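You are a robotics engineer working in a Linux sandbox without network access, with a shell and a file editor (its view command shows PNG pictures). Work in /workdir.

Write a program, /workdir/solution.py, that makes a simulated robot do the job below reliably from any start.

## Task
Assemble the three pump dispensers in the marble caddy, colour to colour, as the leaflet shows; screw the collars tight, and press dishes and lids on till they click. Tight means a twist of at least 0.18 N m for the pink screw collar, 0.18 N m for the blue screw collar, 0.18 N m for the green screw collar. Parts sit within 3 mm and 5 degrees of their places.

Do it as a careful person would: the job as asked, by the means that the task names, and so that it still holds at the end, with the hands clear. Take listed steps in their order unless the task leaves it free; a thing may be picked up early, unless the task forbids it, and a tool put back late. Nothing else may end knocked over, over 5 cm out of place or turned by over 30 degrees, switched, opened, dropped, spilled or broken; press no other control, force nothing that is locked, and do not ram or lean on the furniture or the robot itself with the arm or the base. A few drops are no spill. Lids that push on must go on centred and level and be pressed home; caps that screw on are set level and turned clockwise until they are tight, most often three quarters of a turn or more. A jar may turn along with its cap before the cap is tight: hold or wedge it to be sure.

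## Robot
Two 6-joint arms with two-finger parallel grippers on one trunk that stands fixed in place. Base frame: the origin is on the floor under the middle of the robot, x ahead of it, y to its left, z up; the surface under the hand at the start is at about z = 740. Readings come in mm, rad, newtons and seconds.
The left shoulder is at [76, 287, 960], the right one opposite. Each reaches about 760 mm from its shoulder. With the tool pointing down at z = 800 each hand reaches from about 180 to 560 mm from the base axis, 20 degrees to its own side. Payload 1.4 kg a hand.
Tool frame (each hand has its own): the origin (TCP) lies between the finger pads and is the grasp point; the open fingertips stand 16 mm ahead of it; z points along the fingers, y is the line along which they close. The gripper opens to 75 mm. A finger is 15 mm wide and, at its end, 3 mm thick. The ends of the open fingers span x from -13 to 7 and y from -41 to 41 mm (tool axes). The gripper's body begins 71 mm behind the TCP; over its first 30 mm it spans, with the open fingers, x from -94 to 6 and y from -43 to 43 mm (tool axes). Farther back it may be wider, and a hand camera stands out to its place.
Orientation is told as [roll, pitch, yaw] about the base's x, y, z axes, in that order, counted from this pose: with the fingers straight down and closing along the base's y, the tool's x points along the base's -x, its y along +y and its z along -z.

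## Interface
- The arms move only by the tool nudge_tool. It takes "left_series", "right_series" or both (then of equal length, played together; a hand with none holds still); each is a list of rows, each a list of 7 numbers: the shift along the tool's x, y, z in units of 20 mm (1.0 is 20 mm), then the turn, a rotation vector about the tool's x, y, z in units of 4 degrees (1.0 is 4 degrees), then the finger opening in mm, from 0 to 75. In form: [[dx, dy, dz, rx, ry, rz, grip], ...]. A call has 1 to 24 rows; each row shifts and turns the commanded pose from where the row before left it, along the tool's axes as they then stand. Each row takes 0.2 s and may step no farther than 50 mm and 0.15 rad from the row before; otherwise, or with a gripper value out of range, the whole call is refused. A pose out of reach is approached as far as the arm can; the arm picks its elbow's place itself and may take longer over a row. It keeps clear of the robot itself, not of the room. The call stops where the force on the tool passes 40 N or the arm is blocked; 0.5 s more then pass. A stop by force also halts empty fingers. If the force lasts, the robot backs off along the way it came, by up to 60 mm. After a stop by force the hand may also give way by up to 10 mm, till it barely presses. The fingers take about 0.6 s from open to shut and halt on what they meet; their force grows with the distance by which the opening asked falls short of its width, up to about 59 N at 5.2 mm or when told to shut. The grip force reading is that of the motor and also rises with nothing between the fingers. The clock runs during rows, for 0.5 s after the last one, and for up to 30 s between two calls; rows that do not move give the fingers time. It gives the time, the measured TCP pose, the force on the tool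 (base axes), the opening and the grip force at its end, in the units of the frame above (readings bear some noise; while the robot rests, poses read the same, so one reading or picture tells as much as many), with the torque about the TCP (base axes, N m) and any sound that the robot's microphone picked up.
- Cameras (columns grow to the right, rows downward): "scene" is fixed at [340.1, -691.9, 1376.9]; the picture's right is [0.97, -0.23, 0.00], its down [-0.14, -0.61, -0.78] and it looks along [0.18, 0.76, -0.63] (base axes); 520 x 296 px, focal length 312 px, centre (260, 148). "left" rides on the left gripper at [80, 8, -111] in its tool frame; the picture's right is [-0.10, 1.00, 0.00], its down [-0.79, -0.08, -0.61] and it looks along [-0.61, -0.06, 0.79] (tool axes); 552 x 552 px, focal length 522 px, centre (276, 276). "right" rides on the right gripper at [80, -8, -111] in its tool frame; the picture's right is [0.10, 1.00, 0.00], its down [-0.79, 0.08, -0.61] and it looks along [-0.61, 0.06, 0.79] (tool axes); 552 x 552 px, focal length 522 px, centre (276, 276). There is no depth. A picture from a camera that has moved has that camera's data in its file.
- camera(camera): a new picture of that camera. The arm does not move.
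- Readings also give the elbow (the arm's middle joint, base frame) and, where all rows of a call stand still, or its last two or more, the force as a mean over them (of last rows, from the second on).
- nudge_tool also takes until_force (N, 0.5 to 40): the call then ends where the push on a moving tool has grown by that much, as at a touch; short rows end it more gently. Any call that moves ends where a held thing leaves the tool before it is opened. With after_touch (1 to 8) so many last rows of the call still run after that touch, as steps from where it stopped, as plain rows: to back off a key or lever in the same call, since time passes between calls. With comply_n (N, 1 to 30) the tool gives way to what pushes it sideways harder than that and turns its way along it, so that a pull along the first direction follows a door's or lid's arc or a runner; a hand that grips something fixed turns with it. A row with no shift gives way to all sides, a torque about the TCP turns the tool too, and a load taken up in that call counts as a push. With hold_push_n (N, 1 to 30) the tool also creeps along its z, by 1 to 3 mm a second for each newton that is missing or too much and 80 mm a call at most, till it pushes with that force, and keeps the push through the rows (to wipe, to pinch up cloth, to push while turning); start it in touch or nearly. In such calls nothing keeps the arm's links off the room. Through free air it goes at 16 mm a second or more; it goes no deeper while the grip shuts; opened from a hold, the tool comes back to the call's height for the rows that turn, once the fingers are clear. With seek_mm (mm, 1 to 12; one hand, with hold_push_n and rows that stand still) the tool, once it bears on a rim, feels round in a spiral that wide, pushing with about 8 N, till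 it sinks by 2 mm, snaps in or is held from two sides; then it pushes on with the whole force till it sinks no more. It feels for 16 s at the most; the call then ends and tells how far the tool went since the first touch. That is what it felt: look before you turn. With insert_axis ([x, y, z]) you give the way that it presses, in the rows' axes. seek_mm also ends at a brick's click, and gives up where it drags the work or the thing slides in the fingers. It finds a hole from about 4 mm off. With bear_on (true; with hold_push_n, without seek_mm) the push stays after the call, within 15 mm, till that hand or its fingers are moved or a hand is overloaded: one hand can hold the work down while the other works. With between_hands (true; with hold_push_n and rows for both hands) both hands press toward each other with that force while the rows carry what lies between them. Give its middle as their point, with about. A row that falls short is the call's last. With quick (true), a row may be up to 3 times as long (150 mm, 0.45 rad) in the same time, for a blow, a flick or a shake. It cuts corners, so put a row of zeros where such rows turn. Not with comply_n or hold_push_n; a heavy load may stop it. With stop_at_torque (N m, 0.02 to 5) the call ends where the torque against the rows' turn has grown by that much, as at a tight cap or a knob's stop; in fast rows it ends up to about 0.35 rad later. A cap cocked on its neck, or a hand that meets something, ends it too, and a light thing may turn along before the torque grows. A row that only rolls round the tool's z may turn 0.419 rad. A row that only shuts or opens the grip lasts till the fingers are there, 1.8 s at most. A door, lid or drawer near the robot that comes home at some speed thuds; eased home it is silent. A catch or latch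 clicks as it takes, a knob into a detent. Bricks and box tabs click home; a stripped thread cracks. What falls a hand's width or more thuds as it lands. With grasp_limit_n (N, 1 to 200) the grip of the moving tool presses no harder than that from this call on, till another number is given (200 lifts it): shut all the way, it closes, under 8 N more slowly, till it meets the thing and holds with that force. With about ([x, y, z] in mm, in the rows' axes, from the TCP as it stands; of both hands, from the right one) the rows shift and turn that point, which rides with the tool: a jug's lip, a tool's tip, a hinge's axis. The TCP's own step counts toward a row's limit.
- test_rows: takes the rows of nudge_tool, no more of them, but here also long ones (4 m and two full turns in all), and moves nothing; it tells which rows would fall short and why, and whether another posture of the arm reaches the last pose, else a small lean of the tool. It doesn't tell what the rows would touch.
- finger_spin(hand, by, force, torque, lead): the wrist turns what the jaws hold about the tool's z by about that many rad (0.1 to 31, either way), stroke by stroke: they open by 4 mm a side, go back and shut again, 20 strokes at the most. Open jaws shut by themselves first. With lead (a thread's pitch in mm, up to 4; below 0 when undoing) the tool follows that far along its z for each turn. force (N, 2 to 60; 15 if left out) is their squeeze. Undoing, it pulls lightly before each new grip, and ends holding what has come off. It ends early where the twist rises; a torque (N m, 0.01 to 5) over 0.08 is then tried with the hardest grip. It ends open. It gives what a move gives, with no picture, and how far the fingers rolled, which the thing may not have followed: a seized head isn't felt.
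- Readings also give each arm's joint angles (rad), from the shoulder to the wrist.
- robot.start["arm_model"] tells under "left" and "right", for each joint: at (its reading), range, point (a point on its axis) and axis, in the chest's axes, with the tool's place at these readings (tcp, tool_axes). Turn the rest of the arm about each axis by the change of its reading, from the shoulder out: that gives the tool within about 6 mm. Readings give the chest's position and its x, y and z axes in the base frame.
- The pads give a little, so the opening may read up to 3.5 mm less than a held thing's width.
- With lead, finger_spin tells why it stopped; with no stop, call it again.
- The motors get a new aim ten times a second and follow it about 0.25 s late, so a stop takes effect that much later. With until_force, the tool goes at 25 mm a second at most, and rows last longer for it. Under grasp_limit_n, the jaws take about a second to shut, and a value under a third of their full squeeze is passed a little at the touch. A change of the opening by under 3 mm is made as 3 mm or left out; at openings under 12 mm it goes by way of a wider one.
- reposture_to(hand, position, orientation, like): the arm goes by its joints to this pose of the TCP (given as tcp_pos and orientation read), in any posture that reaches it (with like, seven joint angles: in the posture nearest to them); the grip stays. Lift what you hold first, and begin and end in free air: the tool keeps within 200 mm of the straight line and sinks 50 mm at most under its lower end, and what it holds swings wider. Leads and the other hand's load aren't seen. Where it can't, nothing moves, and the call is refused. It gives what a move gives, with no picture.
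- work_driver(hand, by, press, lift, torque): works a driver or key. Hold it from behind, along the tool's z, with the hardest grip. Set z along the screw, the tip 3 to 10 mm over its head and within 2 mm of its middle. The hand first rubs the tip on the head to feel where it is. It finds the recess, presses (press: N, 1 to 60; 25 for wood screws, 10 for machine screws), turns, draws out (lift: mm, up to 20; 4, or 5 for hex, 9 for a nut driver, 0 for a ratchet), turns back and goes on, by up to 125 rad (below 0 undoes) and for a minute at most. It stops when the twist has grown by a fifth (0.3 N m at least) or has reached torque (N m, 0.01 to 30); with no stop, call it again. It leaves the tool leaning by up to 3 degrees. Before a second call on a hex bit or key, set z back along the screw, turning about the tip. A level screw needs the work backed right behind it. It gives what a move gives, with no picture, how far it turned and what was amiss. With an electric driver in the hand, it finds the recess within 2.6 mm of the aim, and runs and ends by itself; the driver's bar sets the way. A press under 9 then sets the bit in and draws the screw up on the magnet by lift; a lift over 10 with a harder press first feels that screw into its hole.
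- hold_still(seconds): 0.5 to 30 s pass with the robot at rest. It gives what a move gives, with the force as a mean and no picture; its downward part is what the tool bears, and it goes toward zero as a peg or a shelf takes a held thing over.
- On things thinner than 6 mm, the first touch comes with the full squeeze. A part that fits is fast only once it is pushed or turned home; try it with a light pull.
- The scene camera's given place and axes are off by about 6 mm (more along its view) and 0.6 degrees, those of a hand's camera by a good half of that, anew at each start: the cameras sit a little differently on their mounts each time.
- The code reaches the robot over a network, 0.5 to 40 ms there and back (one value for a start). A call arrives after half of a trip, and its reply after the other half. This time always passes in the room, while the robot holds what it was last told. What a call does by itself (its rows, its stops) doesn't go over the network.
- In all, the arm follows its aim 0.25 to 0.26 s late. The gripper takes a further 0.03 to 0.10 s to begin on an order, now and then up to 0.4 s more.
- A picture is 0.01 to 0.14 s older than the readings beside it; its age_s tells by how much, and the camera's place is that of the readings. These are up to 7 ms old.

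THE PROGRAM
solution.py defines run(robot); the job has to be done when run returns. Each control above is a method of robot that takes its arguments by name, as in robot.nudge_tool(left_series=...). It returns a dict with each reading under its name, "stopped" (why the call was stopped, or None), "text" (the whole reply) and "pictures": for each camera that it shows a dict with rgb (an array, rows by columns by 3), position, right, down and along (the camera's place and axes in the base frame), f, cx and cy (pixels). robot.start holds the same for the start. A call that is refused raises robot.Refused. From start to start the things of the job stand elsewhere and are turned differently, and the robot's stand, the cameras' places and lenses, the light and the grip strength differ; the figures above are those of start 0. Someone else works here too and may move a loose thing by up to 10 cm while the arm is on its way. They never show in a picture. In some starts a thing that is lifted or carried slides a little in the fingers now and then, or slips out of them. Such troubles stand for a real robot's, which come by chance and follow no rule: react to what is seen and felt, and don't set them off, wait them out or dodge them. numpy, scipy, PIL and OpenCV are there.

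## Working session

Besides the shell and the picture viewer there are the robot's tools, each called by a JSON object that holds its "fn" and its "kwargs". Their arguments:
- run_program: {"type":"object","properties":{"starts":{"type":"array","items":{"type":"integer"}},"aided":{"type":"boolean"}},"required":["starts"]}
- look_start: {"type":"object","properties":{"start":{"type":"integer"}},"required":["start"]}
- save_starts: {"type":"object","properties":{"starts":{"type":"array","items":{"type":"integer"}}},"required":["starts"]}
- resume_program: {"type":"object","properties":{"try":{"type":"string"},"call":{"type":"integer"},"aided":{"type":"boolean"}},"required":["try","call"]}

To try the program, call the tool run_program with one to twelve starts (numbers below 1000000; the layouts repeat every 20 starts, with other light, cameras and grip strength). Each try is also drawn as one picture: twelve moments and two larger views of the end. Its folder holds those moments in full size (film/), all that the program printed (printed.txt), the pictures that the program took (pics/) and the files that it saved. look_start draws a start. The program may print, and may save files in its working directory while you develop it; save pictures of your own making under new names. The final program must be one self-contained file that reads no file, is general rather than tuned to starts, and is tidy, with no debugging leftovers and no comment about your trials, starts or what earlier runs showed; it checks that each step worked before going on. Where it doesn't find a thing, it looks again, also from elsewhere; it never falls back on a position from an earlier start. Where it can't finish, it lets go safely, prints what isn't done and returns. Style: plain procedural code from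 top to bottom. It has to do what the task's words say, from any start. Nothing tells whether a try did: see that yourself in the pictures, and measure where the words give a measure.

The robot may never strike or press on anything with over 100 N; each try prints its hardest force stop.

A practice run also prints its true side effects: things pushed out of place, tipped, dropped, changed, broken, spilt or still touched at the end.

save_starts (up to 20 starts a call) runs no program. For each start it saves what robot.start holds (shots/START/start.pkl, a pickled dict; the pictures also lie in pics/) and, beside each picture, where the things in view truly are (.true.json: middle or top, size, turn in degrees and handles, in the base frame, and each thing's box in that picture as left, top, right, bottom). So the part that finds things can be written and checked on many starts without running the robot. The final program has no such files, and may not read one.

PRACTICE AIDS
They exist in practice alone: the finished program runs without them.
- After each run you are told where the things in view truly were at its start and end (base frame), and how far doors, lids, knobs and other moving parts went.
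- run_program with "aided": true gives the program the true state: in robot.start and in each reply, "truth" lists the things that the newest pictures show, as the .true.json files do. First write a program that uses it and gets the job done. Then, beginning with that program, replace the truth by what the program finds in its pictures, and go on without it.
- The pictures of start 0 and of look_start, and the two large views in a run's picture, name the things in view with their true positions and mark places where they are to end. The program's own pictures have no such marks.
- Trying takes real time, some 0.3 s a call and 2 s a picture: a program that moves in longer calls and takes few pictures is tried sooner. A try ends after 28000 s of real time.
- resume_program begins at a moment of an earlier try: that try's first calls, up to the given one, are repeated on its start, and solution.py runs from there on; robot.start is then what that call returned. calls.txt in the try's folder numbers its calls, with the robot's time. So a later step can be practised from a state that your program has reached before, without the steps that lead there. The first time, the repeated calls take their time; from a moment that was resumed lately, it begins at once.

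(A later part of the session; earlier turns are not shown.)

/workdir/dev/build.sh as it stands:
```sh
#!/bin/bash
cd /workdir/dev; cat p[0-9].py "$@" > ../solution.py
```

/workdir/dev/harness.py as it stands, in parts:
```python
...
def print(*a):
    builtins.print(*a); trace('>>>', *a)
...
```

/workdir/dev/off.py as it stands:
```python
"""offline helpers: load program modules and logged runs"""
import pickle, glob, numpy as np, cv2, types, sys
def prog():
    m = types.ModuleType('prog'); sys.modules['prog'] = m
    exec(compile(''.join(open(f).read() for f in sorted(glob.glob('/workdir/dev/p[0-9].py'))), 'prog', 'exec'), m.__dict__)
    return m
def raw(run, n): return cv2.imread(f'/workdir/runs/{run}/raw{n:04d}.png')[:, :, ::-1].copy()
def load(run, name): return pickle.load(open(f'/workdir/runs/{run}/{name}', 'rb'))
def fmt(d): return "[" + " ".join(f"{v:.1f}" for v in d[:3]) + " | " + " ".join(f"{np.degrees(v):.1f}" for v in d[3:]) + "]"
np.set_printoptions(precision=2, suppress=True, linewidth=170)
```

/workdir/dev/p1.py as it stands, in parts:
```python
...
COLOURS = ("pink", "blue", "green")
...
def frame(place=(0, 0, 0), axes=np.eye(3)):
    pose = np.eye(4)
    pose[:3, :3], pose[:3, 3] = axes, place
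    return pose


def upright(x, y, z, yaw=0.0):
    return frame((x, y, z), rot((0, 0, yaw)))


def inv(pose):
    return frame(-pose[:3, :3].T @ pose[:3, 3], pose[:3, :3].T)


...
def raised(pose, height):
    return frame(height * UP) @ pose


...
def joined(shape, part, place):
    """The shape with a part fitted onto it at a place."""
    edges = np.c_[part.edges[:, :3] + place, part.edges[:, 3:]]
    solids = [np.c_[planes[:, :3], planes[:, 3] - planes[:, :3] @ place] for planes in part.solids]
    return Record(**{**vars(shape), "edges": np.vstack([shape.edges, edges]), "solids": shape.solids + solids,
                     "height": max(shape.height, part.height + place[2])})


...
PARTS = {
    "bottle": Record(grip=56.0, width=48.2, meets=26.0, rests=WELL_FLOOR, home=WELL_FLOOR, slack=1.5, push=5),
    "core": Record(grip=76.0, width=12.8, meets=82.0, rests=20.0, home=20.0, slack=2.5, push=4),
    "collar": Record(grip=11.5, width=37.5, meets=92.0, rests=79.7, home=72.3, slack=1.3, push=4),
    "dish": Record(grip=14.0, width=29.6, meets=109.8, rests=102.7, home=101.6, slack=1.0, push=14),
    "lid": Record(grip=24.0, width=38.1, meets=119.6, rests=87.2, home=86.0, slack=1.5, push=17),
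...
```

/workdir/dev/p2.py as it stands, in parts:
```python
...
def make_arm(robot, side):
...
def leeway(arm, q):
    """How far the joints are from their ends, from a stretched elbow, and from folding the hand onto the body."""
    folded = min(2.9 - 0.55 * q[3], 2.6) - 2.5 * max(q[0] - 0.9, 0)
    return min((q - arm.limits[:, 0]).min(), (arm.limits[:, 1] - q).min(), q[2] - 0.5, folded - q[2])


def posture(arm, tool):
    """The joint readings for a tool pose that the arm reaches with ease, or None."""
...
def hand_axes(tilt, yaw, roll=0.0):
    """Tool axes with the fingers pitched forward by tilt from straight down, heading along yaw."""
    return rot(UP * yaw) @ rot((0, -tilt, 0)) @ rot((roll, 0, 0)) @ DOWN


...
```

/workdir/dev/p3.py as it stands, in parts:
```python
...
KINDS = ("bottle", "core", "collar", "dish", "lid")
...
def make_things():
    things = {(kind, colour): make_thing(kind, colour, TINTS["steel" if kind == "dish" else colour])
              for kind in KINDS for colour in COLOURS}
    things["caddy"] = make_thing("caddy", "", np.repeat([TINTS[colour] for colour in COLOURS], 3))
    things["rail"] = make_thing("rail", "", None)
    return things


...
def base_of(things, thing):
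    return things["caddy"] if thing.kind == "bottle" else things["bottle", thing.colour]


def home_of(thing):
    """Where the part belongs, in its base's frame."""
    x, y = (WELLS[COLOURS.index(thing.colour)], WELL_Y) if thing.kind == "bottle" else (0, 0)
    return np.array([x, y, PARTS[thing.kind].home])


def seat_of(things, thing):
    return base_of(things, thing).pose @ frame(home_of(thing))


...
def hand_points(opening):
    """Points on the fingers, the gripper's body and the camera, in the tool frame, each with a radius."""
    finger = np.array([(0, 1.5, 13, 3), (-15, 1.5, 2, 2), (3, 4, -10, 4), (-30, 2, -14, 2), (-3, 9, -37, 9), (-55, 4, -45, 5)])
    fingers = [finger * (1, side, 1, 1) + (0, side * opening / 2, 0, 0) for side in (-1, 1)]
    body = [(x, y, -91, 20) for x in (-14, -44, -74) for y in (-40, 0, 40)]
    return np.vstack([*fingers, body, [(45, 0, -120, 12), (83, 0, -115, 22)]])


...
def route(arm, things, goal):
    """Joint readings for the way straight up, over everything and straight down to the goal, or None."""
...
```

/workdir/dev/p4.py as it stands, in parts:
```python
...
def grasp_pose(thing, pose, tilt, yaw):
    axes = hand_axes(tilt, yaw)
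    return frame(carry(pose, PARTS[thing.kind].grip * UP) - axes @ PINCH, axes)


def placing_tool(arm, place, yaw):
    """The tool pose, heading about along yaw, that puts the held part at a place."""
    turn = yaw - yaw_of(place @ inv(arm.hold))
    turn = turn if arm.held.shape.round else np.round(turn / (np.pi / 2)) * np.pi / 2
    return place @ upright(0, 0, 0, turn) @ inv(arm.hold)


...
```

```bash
    stand.pose, obstacles = standing(stand.pose), others(things, things["caddy"], *fitted_bottles(things))
    if not (sight(view, obstacles, stand, 2, 0.008) or sight(view, obstacles, stand, 6, 0.015)):
        return False
    place_stand(things, stand.pose)
    if base.kind == "bottle":
        sight(view, others(things, base), base, 0.7, lean)
    return True


def sight_seated(view, things, thing, height):
    """Update the part's pose if the view shows it on its base, about that high over its seat."""
    guess = Record(**{**vars(thing), "pose": raised(seat_of(things, thing), max(height, 0))})
    if not (sight(view, others(things, thing), guess, 1.5, 0.02) or sight(view, others(things, thing), guess, 4, 0.08)):
        return False
    thing.pose, part = guess.pose, PARTS[thing.kind]
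    aside, height, lean = offset_of(things, thing)
    thing.seated = thing.fast or aside < 4 and height < part.rests - part.home + 3 and lean < 7 * DEG
    return True


def spot(view, obstacles, thing, middle, reach, doubt=2.0):
    """The best fit of a loose thing that stands within reach of middle, or None."""
    shape, screens, best = thing.shape, screens_of(obstacles), None
    if thing.kind == "core":        # its rail hides its lower end
        shape = Record(**{**vars(shape), "edges": shape.edges[shape.edges[:, 2] > SHAPES["rail"].height]})
    spread = (3 + doubt, 3 + doubt, doubt, 0.004 * doubt, 0.004 * doubt, 0.001 if shape.round else 0.1)
    for level in LEVELS.get(thing.kind, (BOARD_Z, TABLE_Z)):
        for guess in scan(view, shape, thing.tint, (*middle[:2], level), reach, HEADINGS.get(thing.kind, (0.0,)), 6):
            if all(distance(guess, other.pose) > 25 for other in obstacles if other.kind == thing.kind):
                fit = locate(view, shape, guess, spread, screens, tries=1 + int(doubt) // 2)
                if fit.quality > 0.65 and fit.support > 18 and tint_share(view, shape, fit.pose, thing.tint, screens) > 0.6:
                    fit.merit = fit.quality * fit.support ** 0.2 + 0.01 * level
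                    best = fit if best is None or fit.merit > best.merit else best
    return best


def views_around(arm, things, middle):
    """Views of the table about a point, from one side after another."""
    for ahead, outward, swing in SEARCH + RANDOM.normal(size=(len(SEARCH), 3)) * 4:
        point = np.array([middle[0] + ahead, middle[1] + arm.sign * outward, BOARD_Z + 20])
        goals = (viewpoint(arm, point, 340, tilt * DEG, swing * DEG) for tilt in (12, 22, 32, 42))
        path = next(filter(None, (route(arm, things, goal) for goal in goals)), None)
        if path:
            glide(arm, path)
            yield look(arm), point


def calibrate(arm, things):
    """Look at the caddy from many sides until the last sightings agree on the arm's errors."""
    note_reply(arm, arm.robot.hold_still(seconds=1.0))
    picture = arm.robot.camera(camera=arm.side)["pictures"][arm.side]
    arm.given_mount = arm.mount = inv(read_pose(arm.reply, arm.side)) @ picture_pose(picture)
    caddy, mounts, sightings = things["caddy"], [], []
    known = caddy.pose
    stances = [(300, 15, 10, 0), (235, 30, -25, 6), (220, 35, -50, -6), (230, 18, -35, -8), (220, 35, 10, 0),
               (230, 28, 45, 8), (240, 15, 25, -5), (215, 40, 30, -6)]
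    for k in range(40):
        away, *angles = stances[k % len(stances) if sightings else 0] * np.array([1, DEG, DEG * arm.sign, DEG])
        middle = np.array([480.0, 0, TABLE_Z]) if caddy.pose is None else caddy.pose[:3, 3]
        if not sightings:
            middle = middle + (*SEARCH[k % len(SEARCH)][:2], 0)
        goals = (viewpoint(arm, middle + 20 * UP, away, angles[0] + more * DEG, *angles[1:]) for more in (0, 10, 20))
        path = next(filter(None, (route(arm, things, raised(goal, max(0, 840 - goal[2, 3]))) for goal in goals)), None)
        if path is None:
            continue
        glide(arm, path)
        view = look(arm)
        fit_mount(arm, view, mounts)
        doubt = 8.0 if len(sightings) < 3 else 3.0
        fit = None if caddy.pose is None else locate(view, caddy.shape, caddy.pose, doubt * np.repeat([1.2, 0.004], 3), tries=5)
        if fit is None or fit.quality < 0.75:
            fit = spot(view, [], caddy, middle, 160, doubt)
        if fit is None:
            continue
        fit_white(arm, view, fit.pose)
        sightings.append(Record(q=arm.q, seen=inv(view.pose) @ fit.pose, doubt=fit.doubt))
        caddy.pose, misfits = fit_errors(arm, sightings)
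        while misfits.max() > 2.5:
            del sightings[0]
            caddy.pose, misfits = fit_errors(arm, sightings)
        if len(sightings) >= 8 and mounts:
            if known is not None and distance(known, caddy.pose) < 30:      # let both arms agree on its place
                arm.errors[12:15] += known[:3, 3] - caddy.pose[:3, 3]
                caddy.pose = frame(known[:3, 3], caddy.pose[:3, :3])
            return
    raise Trouble(f"the {arm.side} camera could not be calibrated on the caddy")


def survey(arm, things, middle, wanted):
    """Look for loose parts about a point."""
    for thing in wanted:
        thing.pose = None
    for view, point in views_around(arm, things, middle):
        for thing in wanted:
            fit = spot(view, others(things), thing, point, 200) if thing.pose is None else None
            thing.pose = fit.pose if fit else thing.pose
        if all(thing.pose is not None for thing in wanted):
            break
    cores = np.array([thing.pose[:2, 3] for thing in others(things) if thing.kind == "core"])
    if things["rail"].pose is None and len(cores) == 3:
        along = np.linalg.svd(cores - cores.mean(0))[2][0]
        things["rail"].pose = upright(*cores.mean(0), BOARD_Z, np.arctan2(along[1], along[0]))


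def find_caddy(arm, things):
    """Find the caddy afresh, with what stands in it; the view that shows it."""
    stand = stand_of(things)
    for view, point in views_around(arm, things, stand.pose[:3, 3]):
        held = [] if arm.held is None else [Record(**{**vars(arm.held), "pose": tool_pose(arm) @ arm.hold})]
        fit = spot(view, held, stand, point, 160, 3.0)
        if fit:
            for thing in others(things):
                thing.pose = fit.pose @ inv(stand.pose) @ thing.pose if thing.seated else thing.pose
            place_stand(things, fit.pose)
            return view
    raise Trouble("the caddy can't be found")


def find_part(arm, things, thing):
    """Find a part that is not in the hand: on its base if it was last seen there, or else loose."""
    middle = (440, arm.sign * 270) if thing.pose is None else thing.pose[:2, 3]
    if thing.pose is not None and offset_of(things, thing)[0] < 30:
        part, height = PARTS[thing.kind], offset_of(things, thing)[1]
        view = find_caddy(arm, things)
        if any(sight_seated(view, things, thing, level) for level in (height, part.rests - part.home, part.meets - part.home)):
            return
    thing.seated = thing.fast = False
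    survey(arm, things, middle, [thing])
E
cat > p4.py <<'E'


# ---------------------------------------------------------------- planning

def grasp_pose(thing, pose, tilt, yaw):
    axes = hand_axes(tilt, yaw)
    return frame(carry(pose, PARTS[thing.kind].grip * UP) - axes @ PINCH, axes)


def placing_tool(arm, place, yaw):
    """The tool pose, heading about along yaw, that puts the held part at a place."""
    turn = yaw - yaw_of(place @ inv(arm.hold))
    turn = turn if arm.held.shape.round else np.round(turn / (np.pi / 2)) * np.pi / 2
    return place @ upright(0, 0, 0, turn) @ inv(arm.hold)


def room_of(obstacles, points):
    """How far, at least, each point is from the obstacles."""
    least = np.full(len(points), 99.0)
    for other in obstacles:
        local = carry(inv(other.pose), points)
        for planes in other.shape.solids:
            least = np.minimum(least, (local @ planes[:, :3].T + planes[:, 3]).max(1))
    return least


def stance_cost(arm, things, thing, pose, tools):
    """How cramped and stretched the arm is holding the part at pose, and how much of the part its camera misses."""
    obstacles, hand = others(things, thing, base_of(things, thing)), hand_points(PARTS[thing.kind].width + 12)
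    axis = carry(pose, np.linspace(0.3, 1, 5)[:, None] * thing.shape.height * UP)
    screens, cost = [(other.shape, other.pose, 8.0) for other in obstacles], 0.0
    for tool in tools:
        points = carry(tool, hand[:, :3])
        room = (np.minimum(room_of(obstacles, points), points[:, 2] - min(pose[2, 3], BOARD_Z) + 3) - hand[:, 3]).min()
        if room < 3:
            return np.inf
        cost = max(cost, 20 / min(room, 15) + 4 * screened(Record(pose=tool @ arm.mount, screens=[]), axis, screens).mean())
    spare = 1.0
    for tool in [raised(tools[0], max(safe_height(things, thing) - pose[2, 3], 45) + 5)] + tools:
        q = posture(arm, tool)
        if q is None or leeway(arm, q) < 0.07:
            return np.inf
        spare = min(spare, leeway(arm, q))
    return cost + 0.4 / spare + RANDOM.uniform(0, 0.7 * thing.failures)


def headings(arm, thing, pose):
    """The tool yaws at which the part at pose can be held."""
    middle = bearing(arm, pose[:3, 3])
    if thing.shape.round:
        return middle + np.arange(-90, 91, 15) * DEG
    nearest = middle + (yaw_of(pose) - middle + np.pi / 4) % (np.pi / 2) - np.pi / 4
    return nearest + np.array([-90, 0, 90]) * DEG


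def stances(arm, things, thing, pose, tilt, swing=0.0):
    """The cost and the yaw of each way to hold the part at pose with this tilt and to swing about that yaw."""
    options = []
    for yaw in headings(arm, thing, pose):
        tools = [grasp_pose(thing, pose, tilt, yaw + turn) for turn in ((0, -swing, swing) if swing else (0,))]
        options.append((stance_cost(arm, things, thing, pose, tools) + abs(yaw - bearing(arm, pose[:3, 3])), yaw))
    return [option for option in options if option[0] < np.inf]


def turning_cost(thing, turn):
    """Bottles are to keep their fronts toward the robot."""
    return 0 if thing.shape.round else 3 * abs(turn)


def plan_grasp(arm, things, thing, start, end, swing=0.0):
    """The best tilt and yaws for taking the part from start to end, or with no start for working on it at end; or None."""
    best = None
    for tilt in np.arange(15, 66, 5) * DEG:
        if best is not None and best.cost < 4 * tilt + (2 if start is None else 4):
            break
        placings = stances(arm, things, thing, end, tilt, swing)
        pickings = [(0, 0)] if start is None or not placings else stances(arm, things, thing, start, tilt)
        for place_cost, place_yaw in placings:
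            for pick_cost, pick_yaw in pickings:
                cost = 4 * tilt + pick_cost + place_cost + turning_cost(thing, place_yaw - pick_yaw)
                if best is None or cost < best.cost:
                    best = Record(side=arm.side, cost=cost, tilt=tilt, swing=swing, pick_yaw=pick_yaw, place_yaw=place_yaw)
    return best


def best_plan(arms, things, thing, start, end, swing=0.0):
    """The best grasp of either arm, the one that last dealt with the part being preferred; or None."""
    plans = filter(None, (plan_grasp(arm, things, thing, start, end, swing) for arm in arms.values()))
    return min(plans, key=lambda plan: plan.cost + 3 * (plan.side != thing.side), default=None)


def plan_relay(arms, things, thing):
    """A free place on the table from which the part can be fitted, and a plan for taking it there."""
    for x in (370, 330, 290):
        for y in (0, 45, -45, 90, -90):
            place = upright(x, y, TABLE_Z)
            if room_of(others(things, thing), carry(place, [15 * UP]))[0] > thing.shape.radius + 20:
                plan = best_plan(arms, things, thing, thing.pose, place)
                if plan and best_plan(arms, things, thing, place, seat_of(things, thing)):
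                    return place, plan
    raise Trouble(f"there is no way to take the {thing.name} to its place")


def placing_yaw(arm, things, place):
    """The best yaw for putting the part, as it is held now, at a place; or None."""
    thing = arm.held
    cost, yaw = min((stance_cost(arm, things, thing, place, [placing_tool(arm, place, yaw)])
                     + abs(yaw - bearing(arm, place[:3, 3])) + turning_cost(thing, yaw - thing.origin_yaw), yaw)
                    for yaw in headings(arm, thing, place))
    return yaw if cost < np.inf else None


def vantage(arm, things, tool):
    """A pose at a safe height near the tool pose from which the camera sees the base past the held part."""
    base, tool, options = base_of(things, arm.held), cleared(arm, things, tool), []
    screens = screens_of(others(things, base, arm.held))
    for back in range(0, 201, 40):
        for side in range(-80, 81, 40):
            pose = frame(rot(UP * yaw_of(tool)) @ (-back, side, 0)) @ tool
            seen = outline(view_from(arm, pose), base.shape, base.pose, screens + [(arm.held.shape, pose @ arm.hold, 3)])
            options.append((min(seen[3].sum(), 140) - 0.2 * np.hypot(back, side), pose))
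    poses = [pose for _, pose in sorted(options, key=lambda option: -option[0])]
    return next((pose for pose in poses if route(arm, things, pose)), tool)
E
cat > p5.py <<'E'


# ---------------------------------------------------------------- handling

GRIP_FORCE = 40
TWIST = 0.25                        # N m at which a collar counts as tight


def set_grip(arm, opening):
    arm.grip = float(opening)
    if send(arm, [[0, 0, 0, 0, 0, 0, arm.grip]] * 3, grasp_limit_n=GRIP_FORCE):
        arm.aim = arm.q


def grip(arm, thing):
    arm.heard = ""
    set_grip(arm, 0)
    if not -5 < arm.opening - PARTS[thing.kind].width < 3:
        set_grip(arm, PARTS[thing.kind].width + 16)
        raise Trouble(f"the fingers missed the {thing.name}")
    arm.held, arm.hold = thing, inv(tool_pose(arm)) @ thing.pose


def let_go(arm):
    set_grip(arm, PARTS[arm.held.kind].width + 13)
    arm.held = None


def holds(arm):
    return arm.held is not None and arm.opening > 3


def check_hold(arm, view, things):
    """See how the held part sits in the fingers now."""
    thing, tool, obstacles = arm.held, tool_pose(arm), others(things, arm.held)
    thing.pose = tool @ arm.hold
    if not holds(arm) or not (sight(view, obstacles, thing, 2, 0.03) or sight(view, obstacles, thing, 6, 0.15)):
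        raise Trouble(f"the {thing.name} is not in the fingers as it should be")
    arm.hold = inv(tool) @ thing.pose


def pick(arm, things, thing, plan):
    """Close in on a loose part, looking again at every step, then grip and lift it."""
    arm.grip = min(PARTS[thing.kind].width + 22, 75)
    travel(arm, things, raised(grasp_pose(thing, thing.pose, plan.tilt, plan.pick_yaw), 50))
    for height, lift in ((20, 0), (0, 0), (0, 12), (0, 12), (0, 12)):
        view, thing.pose = look(arm), standing(thing.pose)
        if not (sight(view, others(things, thing), thing, 6 if height else 2, 0.01) and has_tint(view, things, thing)):
            raise Trouble(f"the {thing.name} is not where it was")
        yaw = min(headings(arm, thing, thing.pose), key=lambda heading: abs(heading - plan.pick_yaw))
        goal = grasp_pose(thing, thing.pose, plan.tilt, yaw)
        if distance(goal, tool_pose(arm)) < 2.2:
            break
        move(arm, *[raised(goal, level) for level in (lift, height) if level >= height], step=5)
    if offset_of(things, thing)[0] > 30:
        thing.origin, thing.origin_yaw = standing(thing.pose), yaw
    grip(arm, thing)
    check_hold(arm, look(arm), things)
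    move(arm, raised(tool_pose(arm), 45), step=6)
    check_hold(arm, look(arm), things)


def descend(arm, goal, push):
    """Lower the tool to the goal and press there for a moment."""
    path = checked(arm, joint_path(arm, arm.q, [goal], 3.5))
    ramp = list(np.linspace(0, push, int(push // 2.5) + 2)[1:]) if push else []
    pushes = [0] * (len(path) - 1) + ramp + ramp[::-1] + [0, 0]
    follow(arm, path + path[-1:] * (len(pushes) - len(path)), pushes)


def put_down(arm, things, place, yaw):
    """Set the held part down at a free place and draw the hand away."""
    goal = placing_tool(arm, place, yaw)
    travel(arm, things, raised(goal, 60))
    for _ in range(6):
        move(arm, raised(goal, 60), raised(goal, 42), step=5)
        descend(arm, goal, 3)
        if distance(goal, tool_pose(arm)) < 10:
            break
    arm.held.pose = standing(tool_pose(arm) @ arm.hold)
    let_go(arm)
    rise(arm, things)


def put_back(arm, things):
    put_down(arm, things, arm.held.origin, arm.held.origin_yaw)


def measure(arm, things, lean=0.02):
    """Look at the held part and its base; how far the part is from its seat."""
    view, thing = look(arm), arm.held
    check_hold(arm, view, things)
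    if not sight_base(view, things, thing, lean):
        raise Trouble(f"the caddy can't be seen under the {thing.name}")
    return offset_of(things, thing)


def bring(arm, things):
    """Carry the held part over its base, which is first looked at from a safe height; the yaw for setting it on."""
    thing, base, part = arm.held, base_of(things, arm.held), PARTS[arm.held.kind]
    for _ in range(3):
        yaw = placing_yaw(arm, things, seat_of(things, thing))
        if yaw is None:
            put_back(arm, things)
            raise Trouble(f"the {thing.name} needs another grasp")
        travel(arm, things, vantage(arm, things, placing_tool(arm, seat_of(things, thing), yaw)))
        view, expected = look(arm), base.pose
        check_hold(arm, view, things)
        if sight_base(view, things, thing) and has_tint(view, things, base):
            travel(arm, things, raised(placing_tool(arm, seat_of(things, thing), yaw), part.meets - part.home + 26))
            return yaw
        base.pose = expected
        find_caddy(arm, things)
    raise Trouble(f"the {base.name} can't be made out")


def lower(arm, things, yaw, height, push=0.0, shift=(0, 0)):
    """Lower the held part to a height over its seat, shifted sideways."""
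    descend(arm, frame((*shift, height)) @ placing_tool(arm, seat_of(things, arm.held), yaw), push)


def work_in(arm, things, yaw):
    """Lower the lined-up part to rest, sliding it toward the middle where it catches on an edge; whether it got there."""
    thing, part = arm.held, PARTS[arm.held.kind]
    over, rest = part.meets - part.home, part.rests - part.home
    if over - rest > 25:
        lower(arm, things, yaw, over - 12)
        if measure(arm, things)[1] > over - 4:
            return False
    level, push, shift = rest, 3, -0.8 * np.array([np.cos(yaw), np.sin(yaw)])      # a touch drives the hand forward
    for _ in range(4):
        lower(arm, things, yaw, level, push, shift)
        aside, height, _ = measure(arm, things)
        if height < rest + 1.8:
            return True
        if aside > 1.0:
            level, push, shift = max(height - 2, rest), 3, (seat_of(things, thing) - thing.pose)[:2, 3] * min(1.5, 3 / aside)
        else:
            level, push, shift = rest, 6, (0, 0)
    return False


def set_on(arm, things, yaw):
    """Bring the held part to rest on its base.  The joints stick, so it is lined up by repeating the same descent."""
    thing, part = arm.held, PARTS[arm.held.kind]
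    slack = part.slack
    for _ in range(12):
        tool = raised(placing_tool(arm, seat_of(things, thing), yaw), part.meets - part.home)
        move(arm, raised(tool, 26), raised(tool, 7), step=4)
        if measure(arm, things, 0.005)[0] > slack:
            slack += 0.2
        elif work_in(arm, things, yaw):
            thing.seated = True
            return
    raise Trouble(f"the {thing.name} does not go on")


def click_home(arm, things, yaw):
    """Press the held dish or lid ever harder until it clicks."""
    for extra in (0, 4, 8):
        if "snap" not in arm.heard:
            lower(arm, things, yaw, 0, PARTS[arm.held.kind].push + extra)
    arm.held.fast = "snap" in arm.heard


def inspect(arm, things, thing):
    """Look at a part that stands free on its base; its height over its seat."""
    view, height = look(arm), offset_of(things, thing)[1]
    if not (sight_base(view, things, thing) and sight_seated(view, things, thing, height)):
        raise Trouble(f"the {thing.name} can't be seen on the {base_of(things, thing).name}")
    return offset_of(things, thing)[1]


def leave(arm, things, thing):
    """Let go of a seated part, see how it sits, and draw the hand up."""
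    if arm.held is not None:
        let_go(arm)
    move(arm, raised(tool_pose(arm), 22), step=6)
    height = inspect(arm, things, thing)
    if thing.kind in ("bottle", "core"):
        thing.fast = thing.seated and height < 2
    rise(arm, things)


def gripping_pose(things, thing, tilt, yaw):
    """The tool pose for gripping a seated part, which may stand higher than home."""
    return grasp_pose(thing, raised(seat_of(things, thing), offset_of(things, thing)[1]), tilt, yaw)


def reach_for(arm, things, thing, tilt, yaw):
    """Bring the open fingers down round a seated part."""
    arm.grip = PARTS[thing.kind].width + 13
    travel(arm, things, raised(gripping_pose(things, thing, tilt, yaw), 45))
    for height in (18, 0):
        inspect(arm, things, thing)
        move(arm, raised(gripping_pose(things, thing, tilt, yaw), height), step=5)


def stroke(arm, things, collar, tilt, yaws, push, twist):
    """Grip the collar at the first yaw and turn it through the others; whether it resisted with the twist."""
    move(arm, gripping_pose(things, collar, tilt, yaws[0]))
    inspect(arm, things, collar)
    if distance(gripping_pose(things, collar, tilt, yaws[0]), tool_pose(arm)) > 3:
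        move(arm, gripping_pose(things, collar, tilt, yaws[0]), step=4)
    grip(arm, collar)
    path = checked(arm, joint_path(arm, arm.q, [gripping_pose(things, collar, tilt, yaw) for yaw in yaws[1:]]))
    stop = follow(arm, path + path[-1:], [push] * (len(path) - 1) + [0, 0], stop_at_torque=twist)
    if stop:
        follow(arm, [arm.q] * 2)
    let_go(arm)
    return "torque" in str(stop)


def screw(arm, things, collar, plan):
    """Turn the collar clockwise till it resists the twist again and again down on the bottle; undo it if it jams higher up."""
    yaws = plan.place_yaw + np.linspace(plan.swing, -plan.swing, round(2 * plan.swing / (3.4 * DEG)) + 1)
    turned = resisted = 0
    while not collar.fast and resisted < 4 and turned * 2 * plan.swing < 1400 * DEG:
        if stroke(arm, things, collar, plan.tilt, yaws, PARTS["collar"].push, TWIST):
            resisted += 1
        else:
            turned, resisted = turned + 1, 0
        collar.fast = resisted >= 2 and offset_of(things, collar)[1] < 0.6 * resisted
    jammed = resisted == 4 and not collar.fast
    for _ in range(turned + 3 if jammed else 0):
        stroke(arm, things, collar, plan.tilt, yaws[::-1], 0, 2 * TWIST)
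    move(arm, gripping_pose(things, collar, plan.tilt, plan.place_yaw))
    leave(arm, things, collar)
    collar.seated = collar.seated and not jammed
E
cat > p6.py <<'E'


# ---------------------------------------------------------------- the job

def arm_for(arms, things, thing, plan):
    """The arm that carries out the plan, with the other one out of its way."""
    thing.side = plan.side
    park(arms["left" if plan.side == "right" else "right"], things)
    return arms[plan.side]


def fetch(arms, things, thing):
    """Pick the part up with a grasp that also serves at its seat.  Where there is none, it is moved on the table first."""
    plan = best_plan(arms, things, thing, thing.pose, seat_of(things, thing))
    if plan is None and thing.kind != "core":
        place, plan = plan_relay(arms, things, thing)
        arm = arm_for(arms, things, thing, plan)
        pick(arm, things, thing, plan)
        put_down(arm, things, place, plan.place_yaw)
        plan = best_plan(arms, things, thing, thing.pose, seat_of(things, thing))
    if plan is None:
        raise Trouble(f"there is no way to hold the {thing.name}")
    pick(arm_for(arms, things, thing, plan), things, thing, plan)


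def seat(arms, things, thing):
    """Take the part from where it is and set it on its base; a dish or a lid is pressed on."""
    if arms[thing.side].held is None:
        fetch(arms, things, thing)
    arm = arms[thing.side]
    yaw = bring(arm, things)
    set_on(arm, things, yaw)
    if thing.kind in ("dish", "lid"):
        click_home(arm, things, yaw)
    leave(arm, things, thing)


def fasten(arms, things, thing):
    """Screw down or press home a part that rests on its base."""
    swings = (30 * DEG, 15 * DEG) if thing.kind == "collar" else (0.0,)
    plan = next(filter(None, (best_plan(arms, things, thing, None, seat_of(things, thing), swing) for swing in swings)), None)
    if plan is None:
        raise Trouble(f"the {thing.name} is out of reach")
    arm = arm_for(arms, things, thing, plan)
    reach_for(arm, things, thing, plan.tilt, plan.place_yaw)
    if thing.kind == "collar":
        screw(arm, things, thing, plan)
        return
    grip(arm, thing)
    measure(arm, things)
    if thing.kind in ("dish", "lid"):
        click_home(arm, things, plan.place_yaw)
    else:
        lower(arm, things, plan.place_yaw, 0, PARTS[thing.kind].push)
    leave(arm, things, thing)


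def recover(arm, things, thing):
    """After a failed attempt: draw back, and find the part again unless it is still in the hand."""
    if arm.held is not None:
        thing.pose = tool_pose(arm) @ arm.hold
        if thing.seated or not holds(arm):
            let_go(arm)
    rise(arm, things)
    if arm.held is None:
        find_part(arm, things, thing)


def withdraw(arm, things):
    """Set down what the hand still holds, and park it."""
    try:
        if arm.held is not None and (arm.held.seated or not holds(arm)):
            let_go(arm)
        if arm.held is not None:
            put_back(arm, things)
        park(arm, things)
    except Trouble as trouble:
        print(trouble)


def fit(arms, things, thing):
    """Fit one part, starting over where a step fails."""
    while thing.failures < 6:
        try:
            if thing.failures or thing.pose is None:
                recover(arms[thing.side], things, thing)
            if thing.pose is None:
                raise Trouble(f"the {thing.name} can't be found")
            if not thing.seated:
                seat(arms, things, thing)
            if thing.seated and not thing.fast:
                fasten(arms, things, thing)
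            if not thing.fast:
                raise Trouble(f"the {thing.name} is not home")
        except Trouble as trouble:
            print(trouble)
            thing.failures += 1
            continue
        thing.fitted = True
        if thing.kind != "bottle":
            bottle = base_of(things, thing)
            bottle.shape, thing.pose = joined(bottle.shape, thing.shape, home_of(thing)), None
        return
    withdraw(arms[thing.side], things)


def prepare(arms, things):
    """Calibrate each arm and find the parts on its side."""
    for arm in arms.values():
        park(arm, things)
    for arm in arms.values():
        calibrate(arm, things)
        parts = [thing for thing in things.values() if thing.kind in KINDS and thing.side == arm.side]
        survey(arm, things, (440, arm.sign * 270), parts)
        park(arm, things)


def run(robot):
    arms, things = {side: make_arm(robot, side) for side in ("right", "left")}, make_things()
    try:
        prepare(arms, things)
        for before, kind in zip((None,) + KINDS, KINDS):
            for colour in COLOURS[::-1] if kind in KINDS[:2] else COLOURS:      # the far well first
                if before is None or things[before, colour].fitted:
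                    fit(arms, things, things[kind, colour])
    except Trouble as trouble:
        print(trouble)
    for arm in arms.values():
        withdraw(arm, things)
    missing = [thing.name for thing in things.values() if thing.kind in KINDS and not thing.fitted]
    print("Not fitted: " + ", ".join(missing) if missing else "All three dispensers are assembled.")
E
../py - <<'E'
s=open('harness.py').read()
s=s.replace("_plan_fitting, _grip","_best_plan, _grip").replace("spot, plan_fitting, grip","spot, best_plan, grip")
a=s.index("def sight("); b=s.index("def truth(")
s=s[:a]+'''def sight(view, obstacles, thing, shift, lean):
    prior = thing.pose; ok = _sight(view, obstacles, thing, shift, lean); f = DEV.last
    share = tint_share(view, thing.shape, f.pose, thing.tint, screens_of(obstacles))
    trace("    ", thing.name, 'ok' if ok else 'FAIL', f"q {f.quality:.2f} n {f.support:.0f} tint {share:.2f}", fmt(gap(f.pose, prior)))
    return ok
def spot(view, obstacles, thing, middle, reach, doubt=2.0):
    t = time.process_time(); f = _spot(view, obstacles, thing, middle, reach, doubt)
    trace("     spot", thing.name, f and (round(float(f.quality), 2), round(f.support), f.pose[:3, 3].round().tolist(), round(yaw_of(f.pose) / DEG)), f"{time.process_time() - t:.1f}s")
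    return f
'''+s[b:]
s=s.replace("def measure(arm, things, lean):","def measure(arm, things, lean=0.02):")
a=s.index("def plan_fitting("); b=s.index("def grip(")
s=s[:a]+'''def best_plan(arms, things, thing, start, end, swing=0.0):
    t = time.process_time(); p = _best_plan(arms, things, thing, start, end, swing)
    trace('PLAN', thing.name, p and {k: v if k == 'side' else round(float(v) / (1 if k == 'cost' else DEG), 1) for k, v in vars(p).items()}, f"{time.process_time() - t:.1f}s"); return p
'''+s[b:]
s=s.replace("arm.errors[:6] / DEG,","arm.errors[:6] / DEG, arm.errors[12:15], arm.white,")
a=s.index("def restore(")
s=s[:a]+'''RESUME = None
def run(robot):
    global prepare
    robot = Spy(robot)
    if RESUME:
        A, T, robot.n = pickle.load(open('/workdir/runs/' + RESUME + '.ck', 'rb'))
        robot.start = {**robot.start, **pickle.load(open('/workdir/runs/' + RESUME.split('/')[0] + '/start.pkl', 'rb'))}
        def prepare(arms, things):
            things.update(T)
            for s in arms: vars(arms[s]).update(A[s])
    pickle.dump(dict(robot.start), open('start.pkl', 'wb'))
    pickle.dump({s: {k: robot.start['pictures'][s][k] for k in ('f', 'cx', 'cy')} for s in ('left', 'right')}, open('lens.pkl', 'wb'))
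    try:
        _run(robot)
    except Exception:
        print(traceback.format_exc()[-900:])
    finally:
        flush(); pickle.dump(LOG, open('log.pkl', 'wb')); pickle.dump(FITS, open('fits.pkl', 'wb'))
        print('cpu', round(time.process_time()), 'calls', robot.n)
'''
open('harness.py','w').write(s)
s=open('res.sh').read().replace('R=$(basename runs/$1*)','R=$1'); open('res.sh','w').write(s)
E
./build.sh; cd ..; ./py -m pyflakes solution.py 2>&1 | head; ls shots/1 shots/1/pics; head -c 700 shots/1/pics/*scene.true.json
```

```text
python3.13: No module named pyflakes
shots/1:
pics
start.pkl

shots/1/pics:
000_left.json
000_left.png
000_left.true.json
000_right.json
000_right.png
000_right.true.json
000_scene.json
000_scene.png
000_scene.true.json
{"time_s": 0.0, "things": [{"name": "marble dispenser caddy", "centre": [483.0, 40.0, 753.0], "size": [220.0, 84.0, 26.0], "yaw": -90.0, "tilt": 0, "foot_top_z": [740.0, 766.0], "box": [233, 132, 284, 182]}, {"name": "pink square bottle", "centre": [500.0, 363.0, 789.0], "size": [48.0, 48.0, 82.0], "yaw": -98.0, "tilt": 0, "foot_top_z": [748.0, 830.0], "box": [188, 92, 207, 116]}, {"name": "pink pump core", "centre": [380.0, 304.0, 795.0], "size": [26.0, 26.0, 90.0], "yaw": -98.0, "tilt": 0, "foot_top_z": [750.0, 840.0], "box": [181, 120, 189, 132]}, {"name": "blue square bottle", "centre": [489.0, 289.0, 789.0], "size": [48.0, 48.0, 82.0], "yaw": -98.0, "tilt": 0, "foot_top_z": [748.0, 830.
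```

```bash
cd /workdir; cat > dev/t_plan.py <<'E'
from off import *
import json, time
P=prog(); D=P.DEG
def world(k, shift=(0,0,0)):
    S=pickle.load(open(f'/workdir/shots/{k}/start.pkl','rb'))
    arms={s:P.make_arm(P.Record(start=S),s) for s in ('right','left')}; things=P.make_things()
    T=json.load(open(f'/workdir/shots/{k}/pics/000_scene.true.json'))['things']; dishes=[]
    for t in T:
        pose=P.upright(*t['centre'][:2],t['foot_top_z'][0],t['yaw']*D); w=t['name'].split()
        if 'caddy' in w: things['caddy'].pose=P.upright(483+shift[0],40+shift[1],740,(-90+shift[2])*D)
        elif 'dish' in w: dishes.append(pose)
        elif w[-1] in P.KINDS: things[w[-1],w[0]].pose=pose
    for c,p in zip(P.COLOURS,dishes): things['dish',c].pose=p
    cores=np.array([things['core',c].pose[:2,3] for c in P.COLOURS]); al=np.linalg.svd(cores-cores.mean(0))[2][0]
    things['rail'].pose=P.upright(*cores.mean(0),748,np.arctan2(al[1],al[0]))
    return arms,things
def go(arm,things,goal,tag):
    r=P.route(arm,things,goal)
    if r is None: print('   NO ROUTE',tag); return
    lw=min(P.leeway(arm,q) for q in r[1:])
    if lw<0: print('   leeway',tag,round(lw,2))
    arm.q=r[-1]
def job(k,shift,verbose):
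    arms,things=world(k,shift); out=[]
    rest=lambda a:P.frame((300,a.sign*330,985),P.hand_axes(15*D,0))
    for a in arms.values(): go(a,things,rest(a),'rest')
    for kind in P.KINDS:
        for c in P.COLOURS[::-1] if kind in P.KINDS[:2] else P.COLOURS:
            t=things[kind,c]
            if t.pose is None: continue
            seat=P.seat_of(things,t); p=P.best_plan(arms,things,t,t.pose,seat); tag=''
            if p is None and kind!='core':
                try:
                    place,q=P.plan_relay(arms,things,t); t.pose=place; tag=f'RELAY{place[:2,3].astype(int).tolist()}'; p=P.best_plan(arms,things,t,t.pose,seat)
                except P.Trouble: pass
            if p is None: out.append(f'{t.name} NONE')
            else:
                if verbose or tag or p.tilt>45*D: out.append(f'{c[0]}{kind[:3]}{tag} {p.side[0]}{p.tilt/D:.0f},{p.pick_yaw/D:.0f},{p.place_yaw/D:.0f}({p.cost:.0f})')
                a=arms[p.side]; g=P.grasp_pose(t,t.pose,p.tilt,p.pick_yaw); go(a,things,P.raised(g,50),t.name+' pick')
                a.q=P.posture(a,P.raised(g,45)); a.held,a.hold,t.origin_yaw=t,P.inv(g)@t.pose,p.pick_yaw
                y=P.placing_yaw(a,things,seat)
                if y is None: print('  no yaw',t.name)
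                else:
                    go(a,things,P.raised(P.placing_tool(a,seat,y),P.PARTS[kind].meets-P.PARTS[kind].home+26),t.name+' place')
                a.held=None
            t.pose=seat; t.fitted=True
            if kind=='collar':
                p=P.best_plan(arms,things,t,None,seat,30*D) or P.best_plan(arms,things,t,None,seat,15*D)
                if p is None: out.append('screw NONE')
                elif verbose or p.swing<20*D: out.append(f'screw {p.side[0]}{p.tilt/D:.0f},{p.place_yaw/D:.0f}~{p.swing/D:.0f}({p.cost:.0f})')
            if kind!='bottle':
                b=P.base_of(things,t); b.shape,t.pose=P.joined(b.shape,t.shape,P.home_of(t)),None
    return out
if __name__=='__main__':
    if sys.argv[1]=='nom':
        for k in map(int,sys.argv[2:]):
            t=time.time(); print(k,' '.join(job(k,(0,0,0),True)),f'{time.time()-t:.0f}s',flush=True)
    else:
        for ang in map(int,sys.argv[2:]):
            sh=(100*np.cos(ang*D),100*np.sin(ang*D),0); t=time.time(); print(ang,' '.join(job(ang//15%20,sh,False)),f'{time.time()-t:.0f}s',flush=True)
E
(./py dev/t_plan.py nom 0 1 2 3 4 5 6 7 8 9 > /tmp/o1 2>&1 & ./py dev/t_plan.py nom 10 11 12 13 14 15 16 17 18 19 > /tmp/o2 2>&1; wait); cat /tmp/o1 /tmp/o2
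```

```text
Traceback (most recent call last):
  File "/workdir/dev/t_plan.py", line 57, in <module>
    t=time.time(); print(k,' '.join(job(k,(0,0,0),True)),f'{time.time()-t:.0f}s',flush=True)
                                    ~~~^^^^^^^^^^^^^^^^
  File "/workdir/dev/t_plan.py", line 24, in job
    arms,things=world(k,shift); out=[]
                ~~~~~^^^^^^^^^
  File "/workdir/dev/t_plan.py", line 14, in world
    cores=np.array([things['core',c].pose[:2,3] for c in P.COLOURS]); al=np.linalg.svd(cores-cores.mean(0))[2][0]
                    ~~~~~~~~~~~~~~~~~~~~~^^^^^^
TypeError: 'NoneType' object is not subscriptable
Traceback (most recent call last):
  File "/workdir/dev/t_plan.py", line 57, in <module>
    t=time.time(); print(k,' '.join(job(k,(0,0,0),True)),f'{time.time()-t:.0f}s',flush=True)
                                    ~~~^^^^^^^^^^^^^^^^
  File "/workdir/dev/t_plan.py", line 24, in job
    arms,things=world(k,shift); out=[]
                ~~~~~^^^^^^^^^
  File "/workdir/dev/t_plan.py", line 14, in world
    cores=np.array([things['core',c].pose[:2,3] for c in P.COLOURS]); al=np.linalg.svd(cores-cores.mean(0))[2][0]
                    ~~~~~~~~~~~~~~~~~~~~~^^^^^^
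TypeError: 'NoneType' object is not subscriptable
```

```bash
cd /workdir; ./py - <<'E'
import json,glob
for k in range(20):
    T={}
    for f in glob.glob(f'shots/{k}/pics/*.true.json'):
        for t in json.load(open(f))['things']: T[t['name'],tuple(t['centre'])]=t
    c=lambda s:[(n.split()[0][0],int(p[0]),int(p[1])) for n,p in sorted(T,key=lambda a:a[1][1]) if s in n]
    print(k,len(T),[t['yaw'] for (n,_),t in T.items() if 'bottle' in n][:1],c('bottle'),c('core'),c('collar'),c('dish')[:1],c('lid')[:1])
E
```

```text
0 16 [-108.0] [('b', 469, 271), ('p', 493, 342), ('g', 517, 414)] [('p', 365, 306)] [('g', 358, -317), ('b', 363, -242), ('p', 367, -167)] [('s', 436, -321)] [('p', 514, -325)]
1 16 [-98.0] [('b', 489, 289), ('p', 500, 363), ('g', 510, 437)] [('p', 380, 304), ('g', 391, 378), ('b', 401, 453)] [('g', 365, -327), ('b', 365, -252), ('p', 365, -177)] [('s', 443, -327)] [('p', 521, -327)]
2 15 [-89.0] [('b', 494, 291), ('p', 493, 366)] [('p', 384, 290)] [('g', 351, -325), ('b', 346, -250), ('p', 342, -175)] [('s', 428, -320)] [('p', 506, -316)]
3 16 [-95.0] [('b', 504, 290), ('p', 510, 365), ('g', 516, 440)] [('p', 395, 299), ('g', 401, 374), ('b', 407, 449)] [('g', 371, -330), ('b', 367, -255), ('p', 363, -180)] [('s', 449, -325)] [('p', 527, -321)]
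4 16 [-93.0] [('b', 514, 275), ('p', 518, 350), ('g', 523, 425)] [('p', 404, 282), ('g', 409, 356), ('b', 413, 431)] [('g', 359, -320), ('b', 363, -245), ('p', 366, -170)] [('s', 437, -324)] [('p', 515, -328)]
5 16 [-76.0] [('b', 520, 304), ('p', 502, 377), ('g', 484, 449)] [('p', 413, 277)] [('g', 365, -327), ('b', 365, -252), ('p', 365, -177)] [('s', 443, -327)] [('p', 521, -327)]
6 16 [-89.0] [('b', 497, 294), ('p', 497, 369), ('g', 496, 444)] [('p', 387, 293), ('g', 387, 368), ('b', 386, 443)] [('g', 365, -327), ('b', 365, -252), ('p', 365, -177)] [('s', 443, -327)] [('p', 521, -327)]
7 16 [-110.0] [('b', 462, 288), ('p', 487, 358), ('g', 513, 429)] [('p', 359, 325), ('g', 384, 395), ('b', 409, 466)] [('g', 365, -327), ('b', 365, -252), ('p', 365, -177)] [('s', 443, -327)] [('p', 521, -327)]
8 16 [-109.0] [('b', 465, 245), ('p', 490, 316), ('g', 515, 387)] [('p', 361, 282)] [('g', 365, -327), ('b', 365, -252), ('p', 365, -177)] [('s', 443, -327)] [('p', 521, -327)]
9 16 [-78.0] [('b', 504, 278), ('p', 488, 351), ('g', 472, 425)] [('p', 396, 255), ('g', 380, 328), ('b', 365, 401)] [('g', 342, -317), ('b', 346, -242), ('p', 350, -167)] [('s', 419, -322)] [('p', 497, -326)]
10 16 [-99.0] [('b', 488, 292), ('p', 500, 366), ('g', 513, 440)] [('p', 380, 310)] [('g', 367, -319), ('b', 368, -244), ('p', 368, -169)] [('s', 445, -319)] [('p', 523, -320)]
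11 16 [-91.0] [('b', 491, 279), ('p', 492, 354), ('g', 493, 429)] [('p', 381, 281), ('g', 382, 356)] [('g', 365, -327), ('b', 365, -252), ('p', 365, -177)] [('s', 443, -327)] [('p', 521, -327)]
12 16 [-99.0] [('b', 495, 262), ('p', 507, 336), ('g', 519, 410)] [('p', 386, 279), ('g', 399, 353)] [('g', 332, -329), ('b', 328, -255), ('p', 323, -180)] [('s', 410, -325)] [('p', 488, -320)]
13 16 [-89.0] [('b', 507, 314), ('p', 505, 389)] [('p', 397, 312), ('g', 395, 387)] [('g', 357, -317), ('b', 358, -242), ('p', 359, -167)] [('s', 435, -318)] [('p', 513, -319)]
14 16 [-80.0] [('b', 517, 312), ('p', 503, 386), ('g', 490, 460)] [('p', 408, 292)] [('g', 364, -323), ('b', 366, -248), ('p', 367, -173)] [('s', 442, -325)] [('p', 520, -327)]
15 16 [-94.0] [('b', 495, 291), ('p', 499, 366), ('g', 504, 441)] [('p', 385, 298), ('g', 389, 372), ('b', 394, 447)] [('g', 352, -329), ('b', 351, -254), ('p', 350, -179)] [('s', 430, -328)] [('p', 508, -327)]
16 16 [-104.0] [('b', 482, 299), ('p', 501, 372), ('g', 519, 444)] [('p', 375, 326), ('g', 394, 399), ('b', 413, 472)] [('g', 328, -320), ('b', 331, -245), ('p', 335, -170)] [('s', 405, -324)] [('p', 483, -327)]
17 16 [-85.0] [('b', 509, 309), ('p', 503, 384), ('g', 496, 459)] [('p', 400, 300), ('g', 393, 374), ('b', 387, 449)] [('g', 344, -316), ('b', 349, -242), ('p', 355, -167)] [('s', 422, -322)] [('p', 499, -328)]
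18 16 [-90.0] [('b', 498, 270), ('p', 498, 345), ('g', 498, 420)] [('p', 388, 270), ('g', 388, 345), ('b', 388, 420)] [('g', 365, -327), ('b', 365, -252), ('p', 365, -177)] [('s', 443, -327)] [('p', 521, -327)]
19 16 [-99.0] [('b', 485, 271), ('p', 498, 345), ('g', 510, 419)] [('p', 377, 289)] [('g', 352, -318), ('b', 355, -243), ('p', 358, -168)] [('s', 430, -321)] [('p', 508, -324)]
```

```bash
cd /workdir; ./py - <<'E'
s=open('dev/t_plan.py').read()
s=s.replace("    cores=np.array","""    u=-things['bottle','blue'].pose[:3,0]
    for kind,first,order in (('bottle','blue',('pink','green')),('core','pink',('green','blue'))):
        for i,c in enumerate(order): things[kind,c].pose=P.frame(u*75*(i+1))@things[kind,first].pose
    cores=np.array""")
open('dev/t_plan.py','w').write(s)
E
(./py dev/t_plan.py nom 0 2 5 7 > /tmp/o1 2>&1 & ./py dev/t_plan.py nom 9 12 14 16 > /tmp/o2 2>&1; wait); cat /tmp/o1 /tmp/o2
```

```text
0 gbot l30,-18,0(9) bbot l20,-18,0(8) pbot l20,-18,0(8) gcor l30,13,-38(8) bcor l25,23,-31(7) pcor l20,1,-24(7) pcol r35,98,44(9) screw r35,44~30(5) bcol r30,86,39(9) screw r30,39~30(4) gcol r15,-3,32(8) screw r20,32~30(3) pdis r40,19,44(8) bdis r30,8,39(7) gdis r20,-3,32(6) plid r40,-3,44(7) blid r30,15,39(6) glid r20,6,32(6) 26s
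2 gbot l30,1,-0(8) bbot l20,1,0(7) pbot l20,1,0(7) gcor l30,11,-38(8) bcor l25,24,-31(7) pcor l20,-2,-24(7) pcol r35,99,44(10) screw r35,44~30(5) bcol r30,85,39(9) screw r30,39~30(4) gcol r15,-5,32(8) screw r20,32~30(3) pdis r40,-40,44(8) bdis r30,9,39(7) gdis r20,-3,32(6) plid r40,-2,44(7) blid r30,17,39(6) glid r20,8,32(6) 25s
5 gbot l30,14,0(8) bbot l20,14,0(8) pbot l20,14,0(8) gcor l30,8,-38(8) bcor l25,21,-31(7) pcor l20,-4,-24(7) pcol r35,97,44(9) screw r35,44~30(5) bcol r30,-66,39(9) screw r30,39~30(4) gcol r15,-5,33(7) screw r20,33~30(3) pdis r40,18,44(8) bdis r30,7,39(7) gdis r20,-4,33(6) plid r40,-3,44(7) blid r30,15,39(6) glid r20,6,33(6) 27s
7 gbot l30,-20,0(9) bbot l20,-20,-0(9) pbot l20,-20,0(8) gcor l30,16,-38(8) bcor l25,25,-31(7) pcor l20,5,-24(7) pcol r35,97,44(9) screw r35,44~30(5) bcol r30,84,39(9) screw r30,39~30(4) gcol r15,-5,32(7) screw r20,32~30(3) pdis r35,18,44(8) bdis r30,7,39(7) gdis r20,-4,32(6) plid r40,-3,44(7) blid r30,15,39(6) glid r20,6,32(6) 27s
9 gbot l30,12,-0(8) bbot l20,12,0(8) pbot l20,12,0(7) gcor l30,-55,-38(8) bcor l25,18,-31(7) pcor l20,-8,-24(7) pcol r35,-50,44(9) screw r35,44~30(5) bcol r30,-64,39(9) screw r30,39~30(4) gcol r15,-3,33(8) screw r20,33~30(3) pdis r40,-41,44(8) bdis r30,8,39(7) gdis r20,-4,33(6) plid r40,-3,44(7) blid r30,16,39(6) glid r20,6,33(6) 26s
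12 gbot l30,-9,0(8) bbot l20,-9,0(8) pbot l20,-9,-0(7) gcor l30,9,-38(8) bcor l25,20,-31(7) pcor l20,-4,-24(7) pcol l30,-61,-24(7) screw r35,44~30(5) bcol r30,100,39(10) screw r30,39~30(4) gcol r15,-6,32(9) screw r20,32~30(3) pdis r40,-40,44(9) bdis r30,8,39(8) gdis r20,-4,32(6) plid r40,-3,44(7) blid r30,17,39(6) glid r20,7,32(6) 25s
   leeway rest -0.0
14 gbot l30,10,-0(8) bbot l20,10,0(8) pbot l20,10,0(7) gcor l30,11,-38(8) bcor l25,23,-31(7) pcor l20,-1,-24(7) pcol r35,97,44(9) screw r35,44~30(5) bcol r30,85,39(9) screw r30,39~30(4) gcol r15,-4,32(8) screw r20,32~30(3) pdis r40,18,44(8) bdis r30,7,39(7) gdis r20,-4,32(6) plid r40,-3,44(7) blid r30,15,39(6) glid r20,6,32(6) 26s
16 gbot l30,-14,0(9) bbot l20,-14,0(8) pbot l20,-14,0(8) gcor l30,17,-38(8) bcor l25,26,-31(7) pcor l20,5,-24(7) pcol r35,100,44(10) screw r35,44~30(5) bcol r30,86,39(9) screw r30,39~30(4) gcol r15,-4,32(9) screw r20,32~30(3) pdis r40,-40,44(8) bdis r30,8,39(8) gdis r20,-4,32(6) plid r40,-4,44(7) blid r30,16,39(6) glid r20,6,32(6) 26s
```

```bash
cd /workdir; sed -i 's/plan.cost + 3 \* (plan.side/plan.cost + 6 * (plan.side/' dev/p4.py; (./py dev/t_plan.py far 0 30 60 90 120 150 > /tmp/o1 2>&1 & ./py dev/t_plan.py far 180 210 240 270 300 330 > /tmp/o2 2>&1; wait); cat /tmp/o1 /tmp/o2
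```

```text
0 gbot l50,-18,-0(17) pcol r50,-52,23(12) pdis r50,-41,38(11) plid r50,-3,38(10) 31s
30 bcol r50,-65,22(11) bdis r50,69,37(9) plid r55,43,42(12) blid r50,17,37(8) 29s
60 bcol r50,-65,27(11) bdis r50,-52,42(9) plid r55,41,46(12) blid r50,15,42(8) 27s
90 pcol r50,-53,65(12) pdis r50,-42,50(10) plid r50,-3,50(9) 28s
120  28s
150  25s
180  24s
   leeway rest -0.0
210  22s
240  23s
270 gbot l50,0,0(18) 24s
300 gbot l60,-18,-0(19) gcor l50,-47,-41(10) 28s
330 gbot l55,1,0(18) gcor l50,-49,-36(10) 30s
```

```bash
cd /workdir; sed -i 's/(83, 0, -115, 22)/(83, 0, -115, 30)/' dev/p3.py; dev/build.sh harness.py; ./py -c "import ast;ast.parse(open('solution.py').read())"; df -h /workdir | tail -1; du -sh runs
```

```text
/dev/vda        252G  2.8G   79G   4% /
1.4G	runs
```

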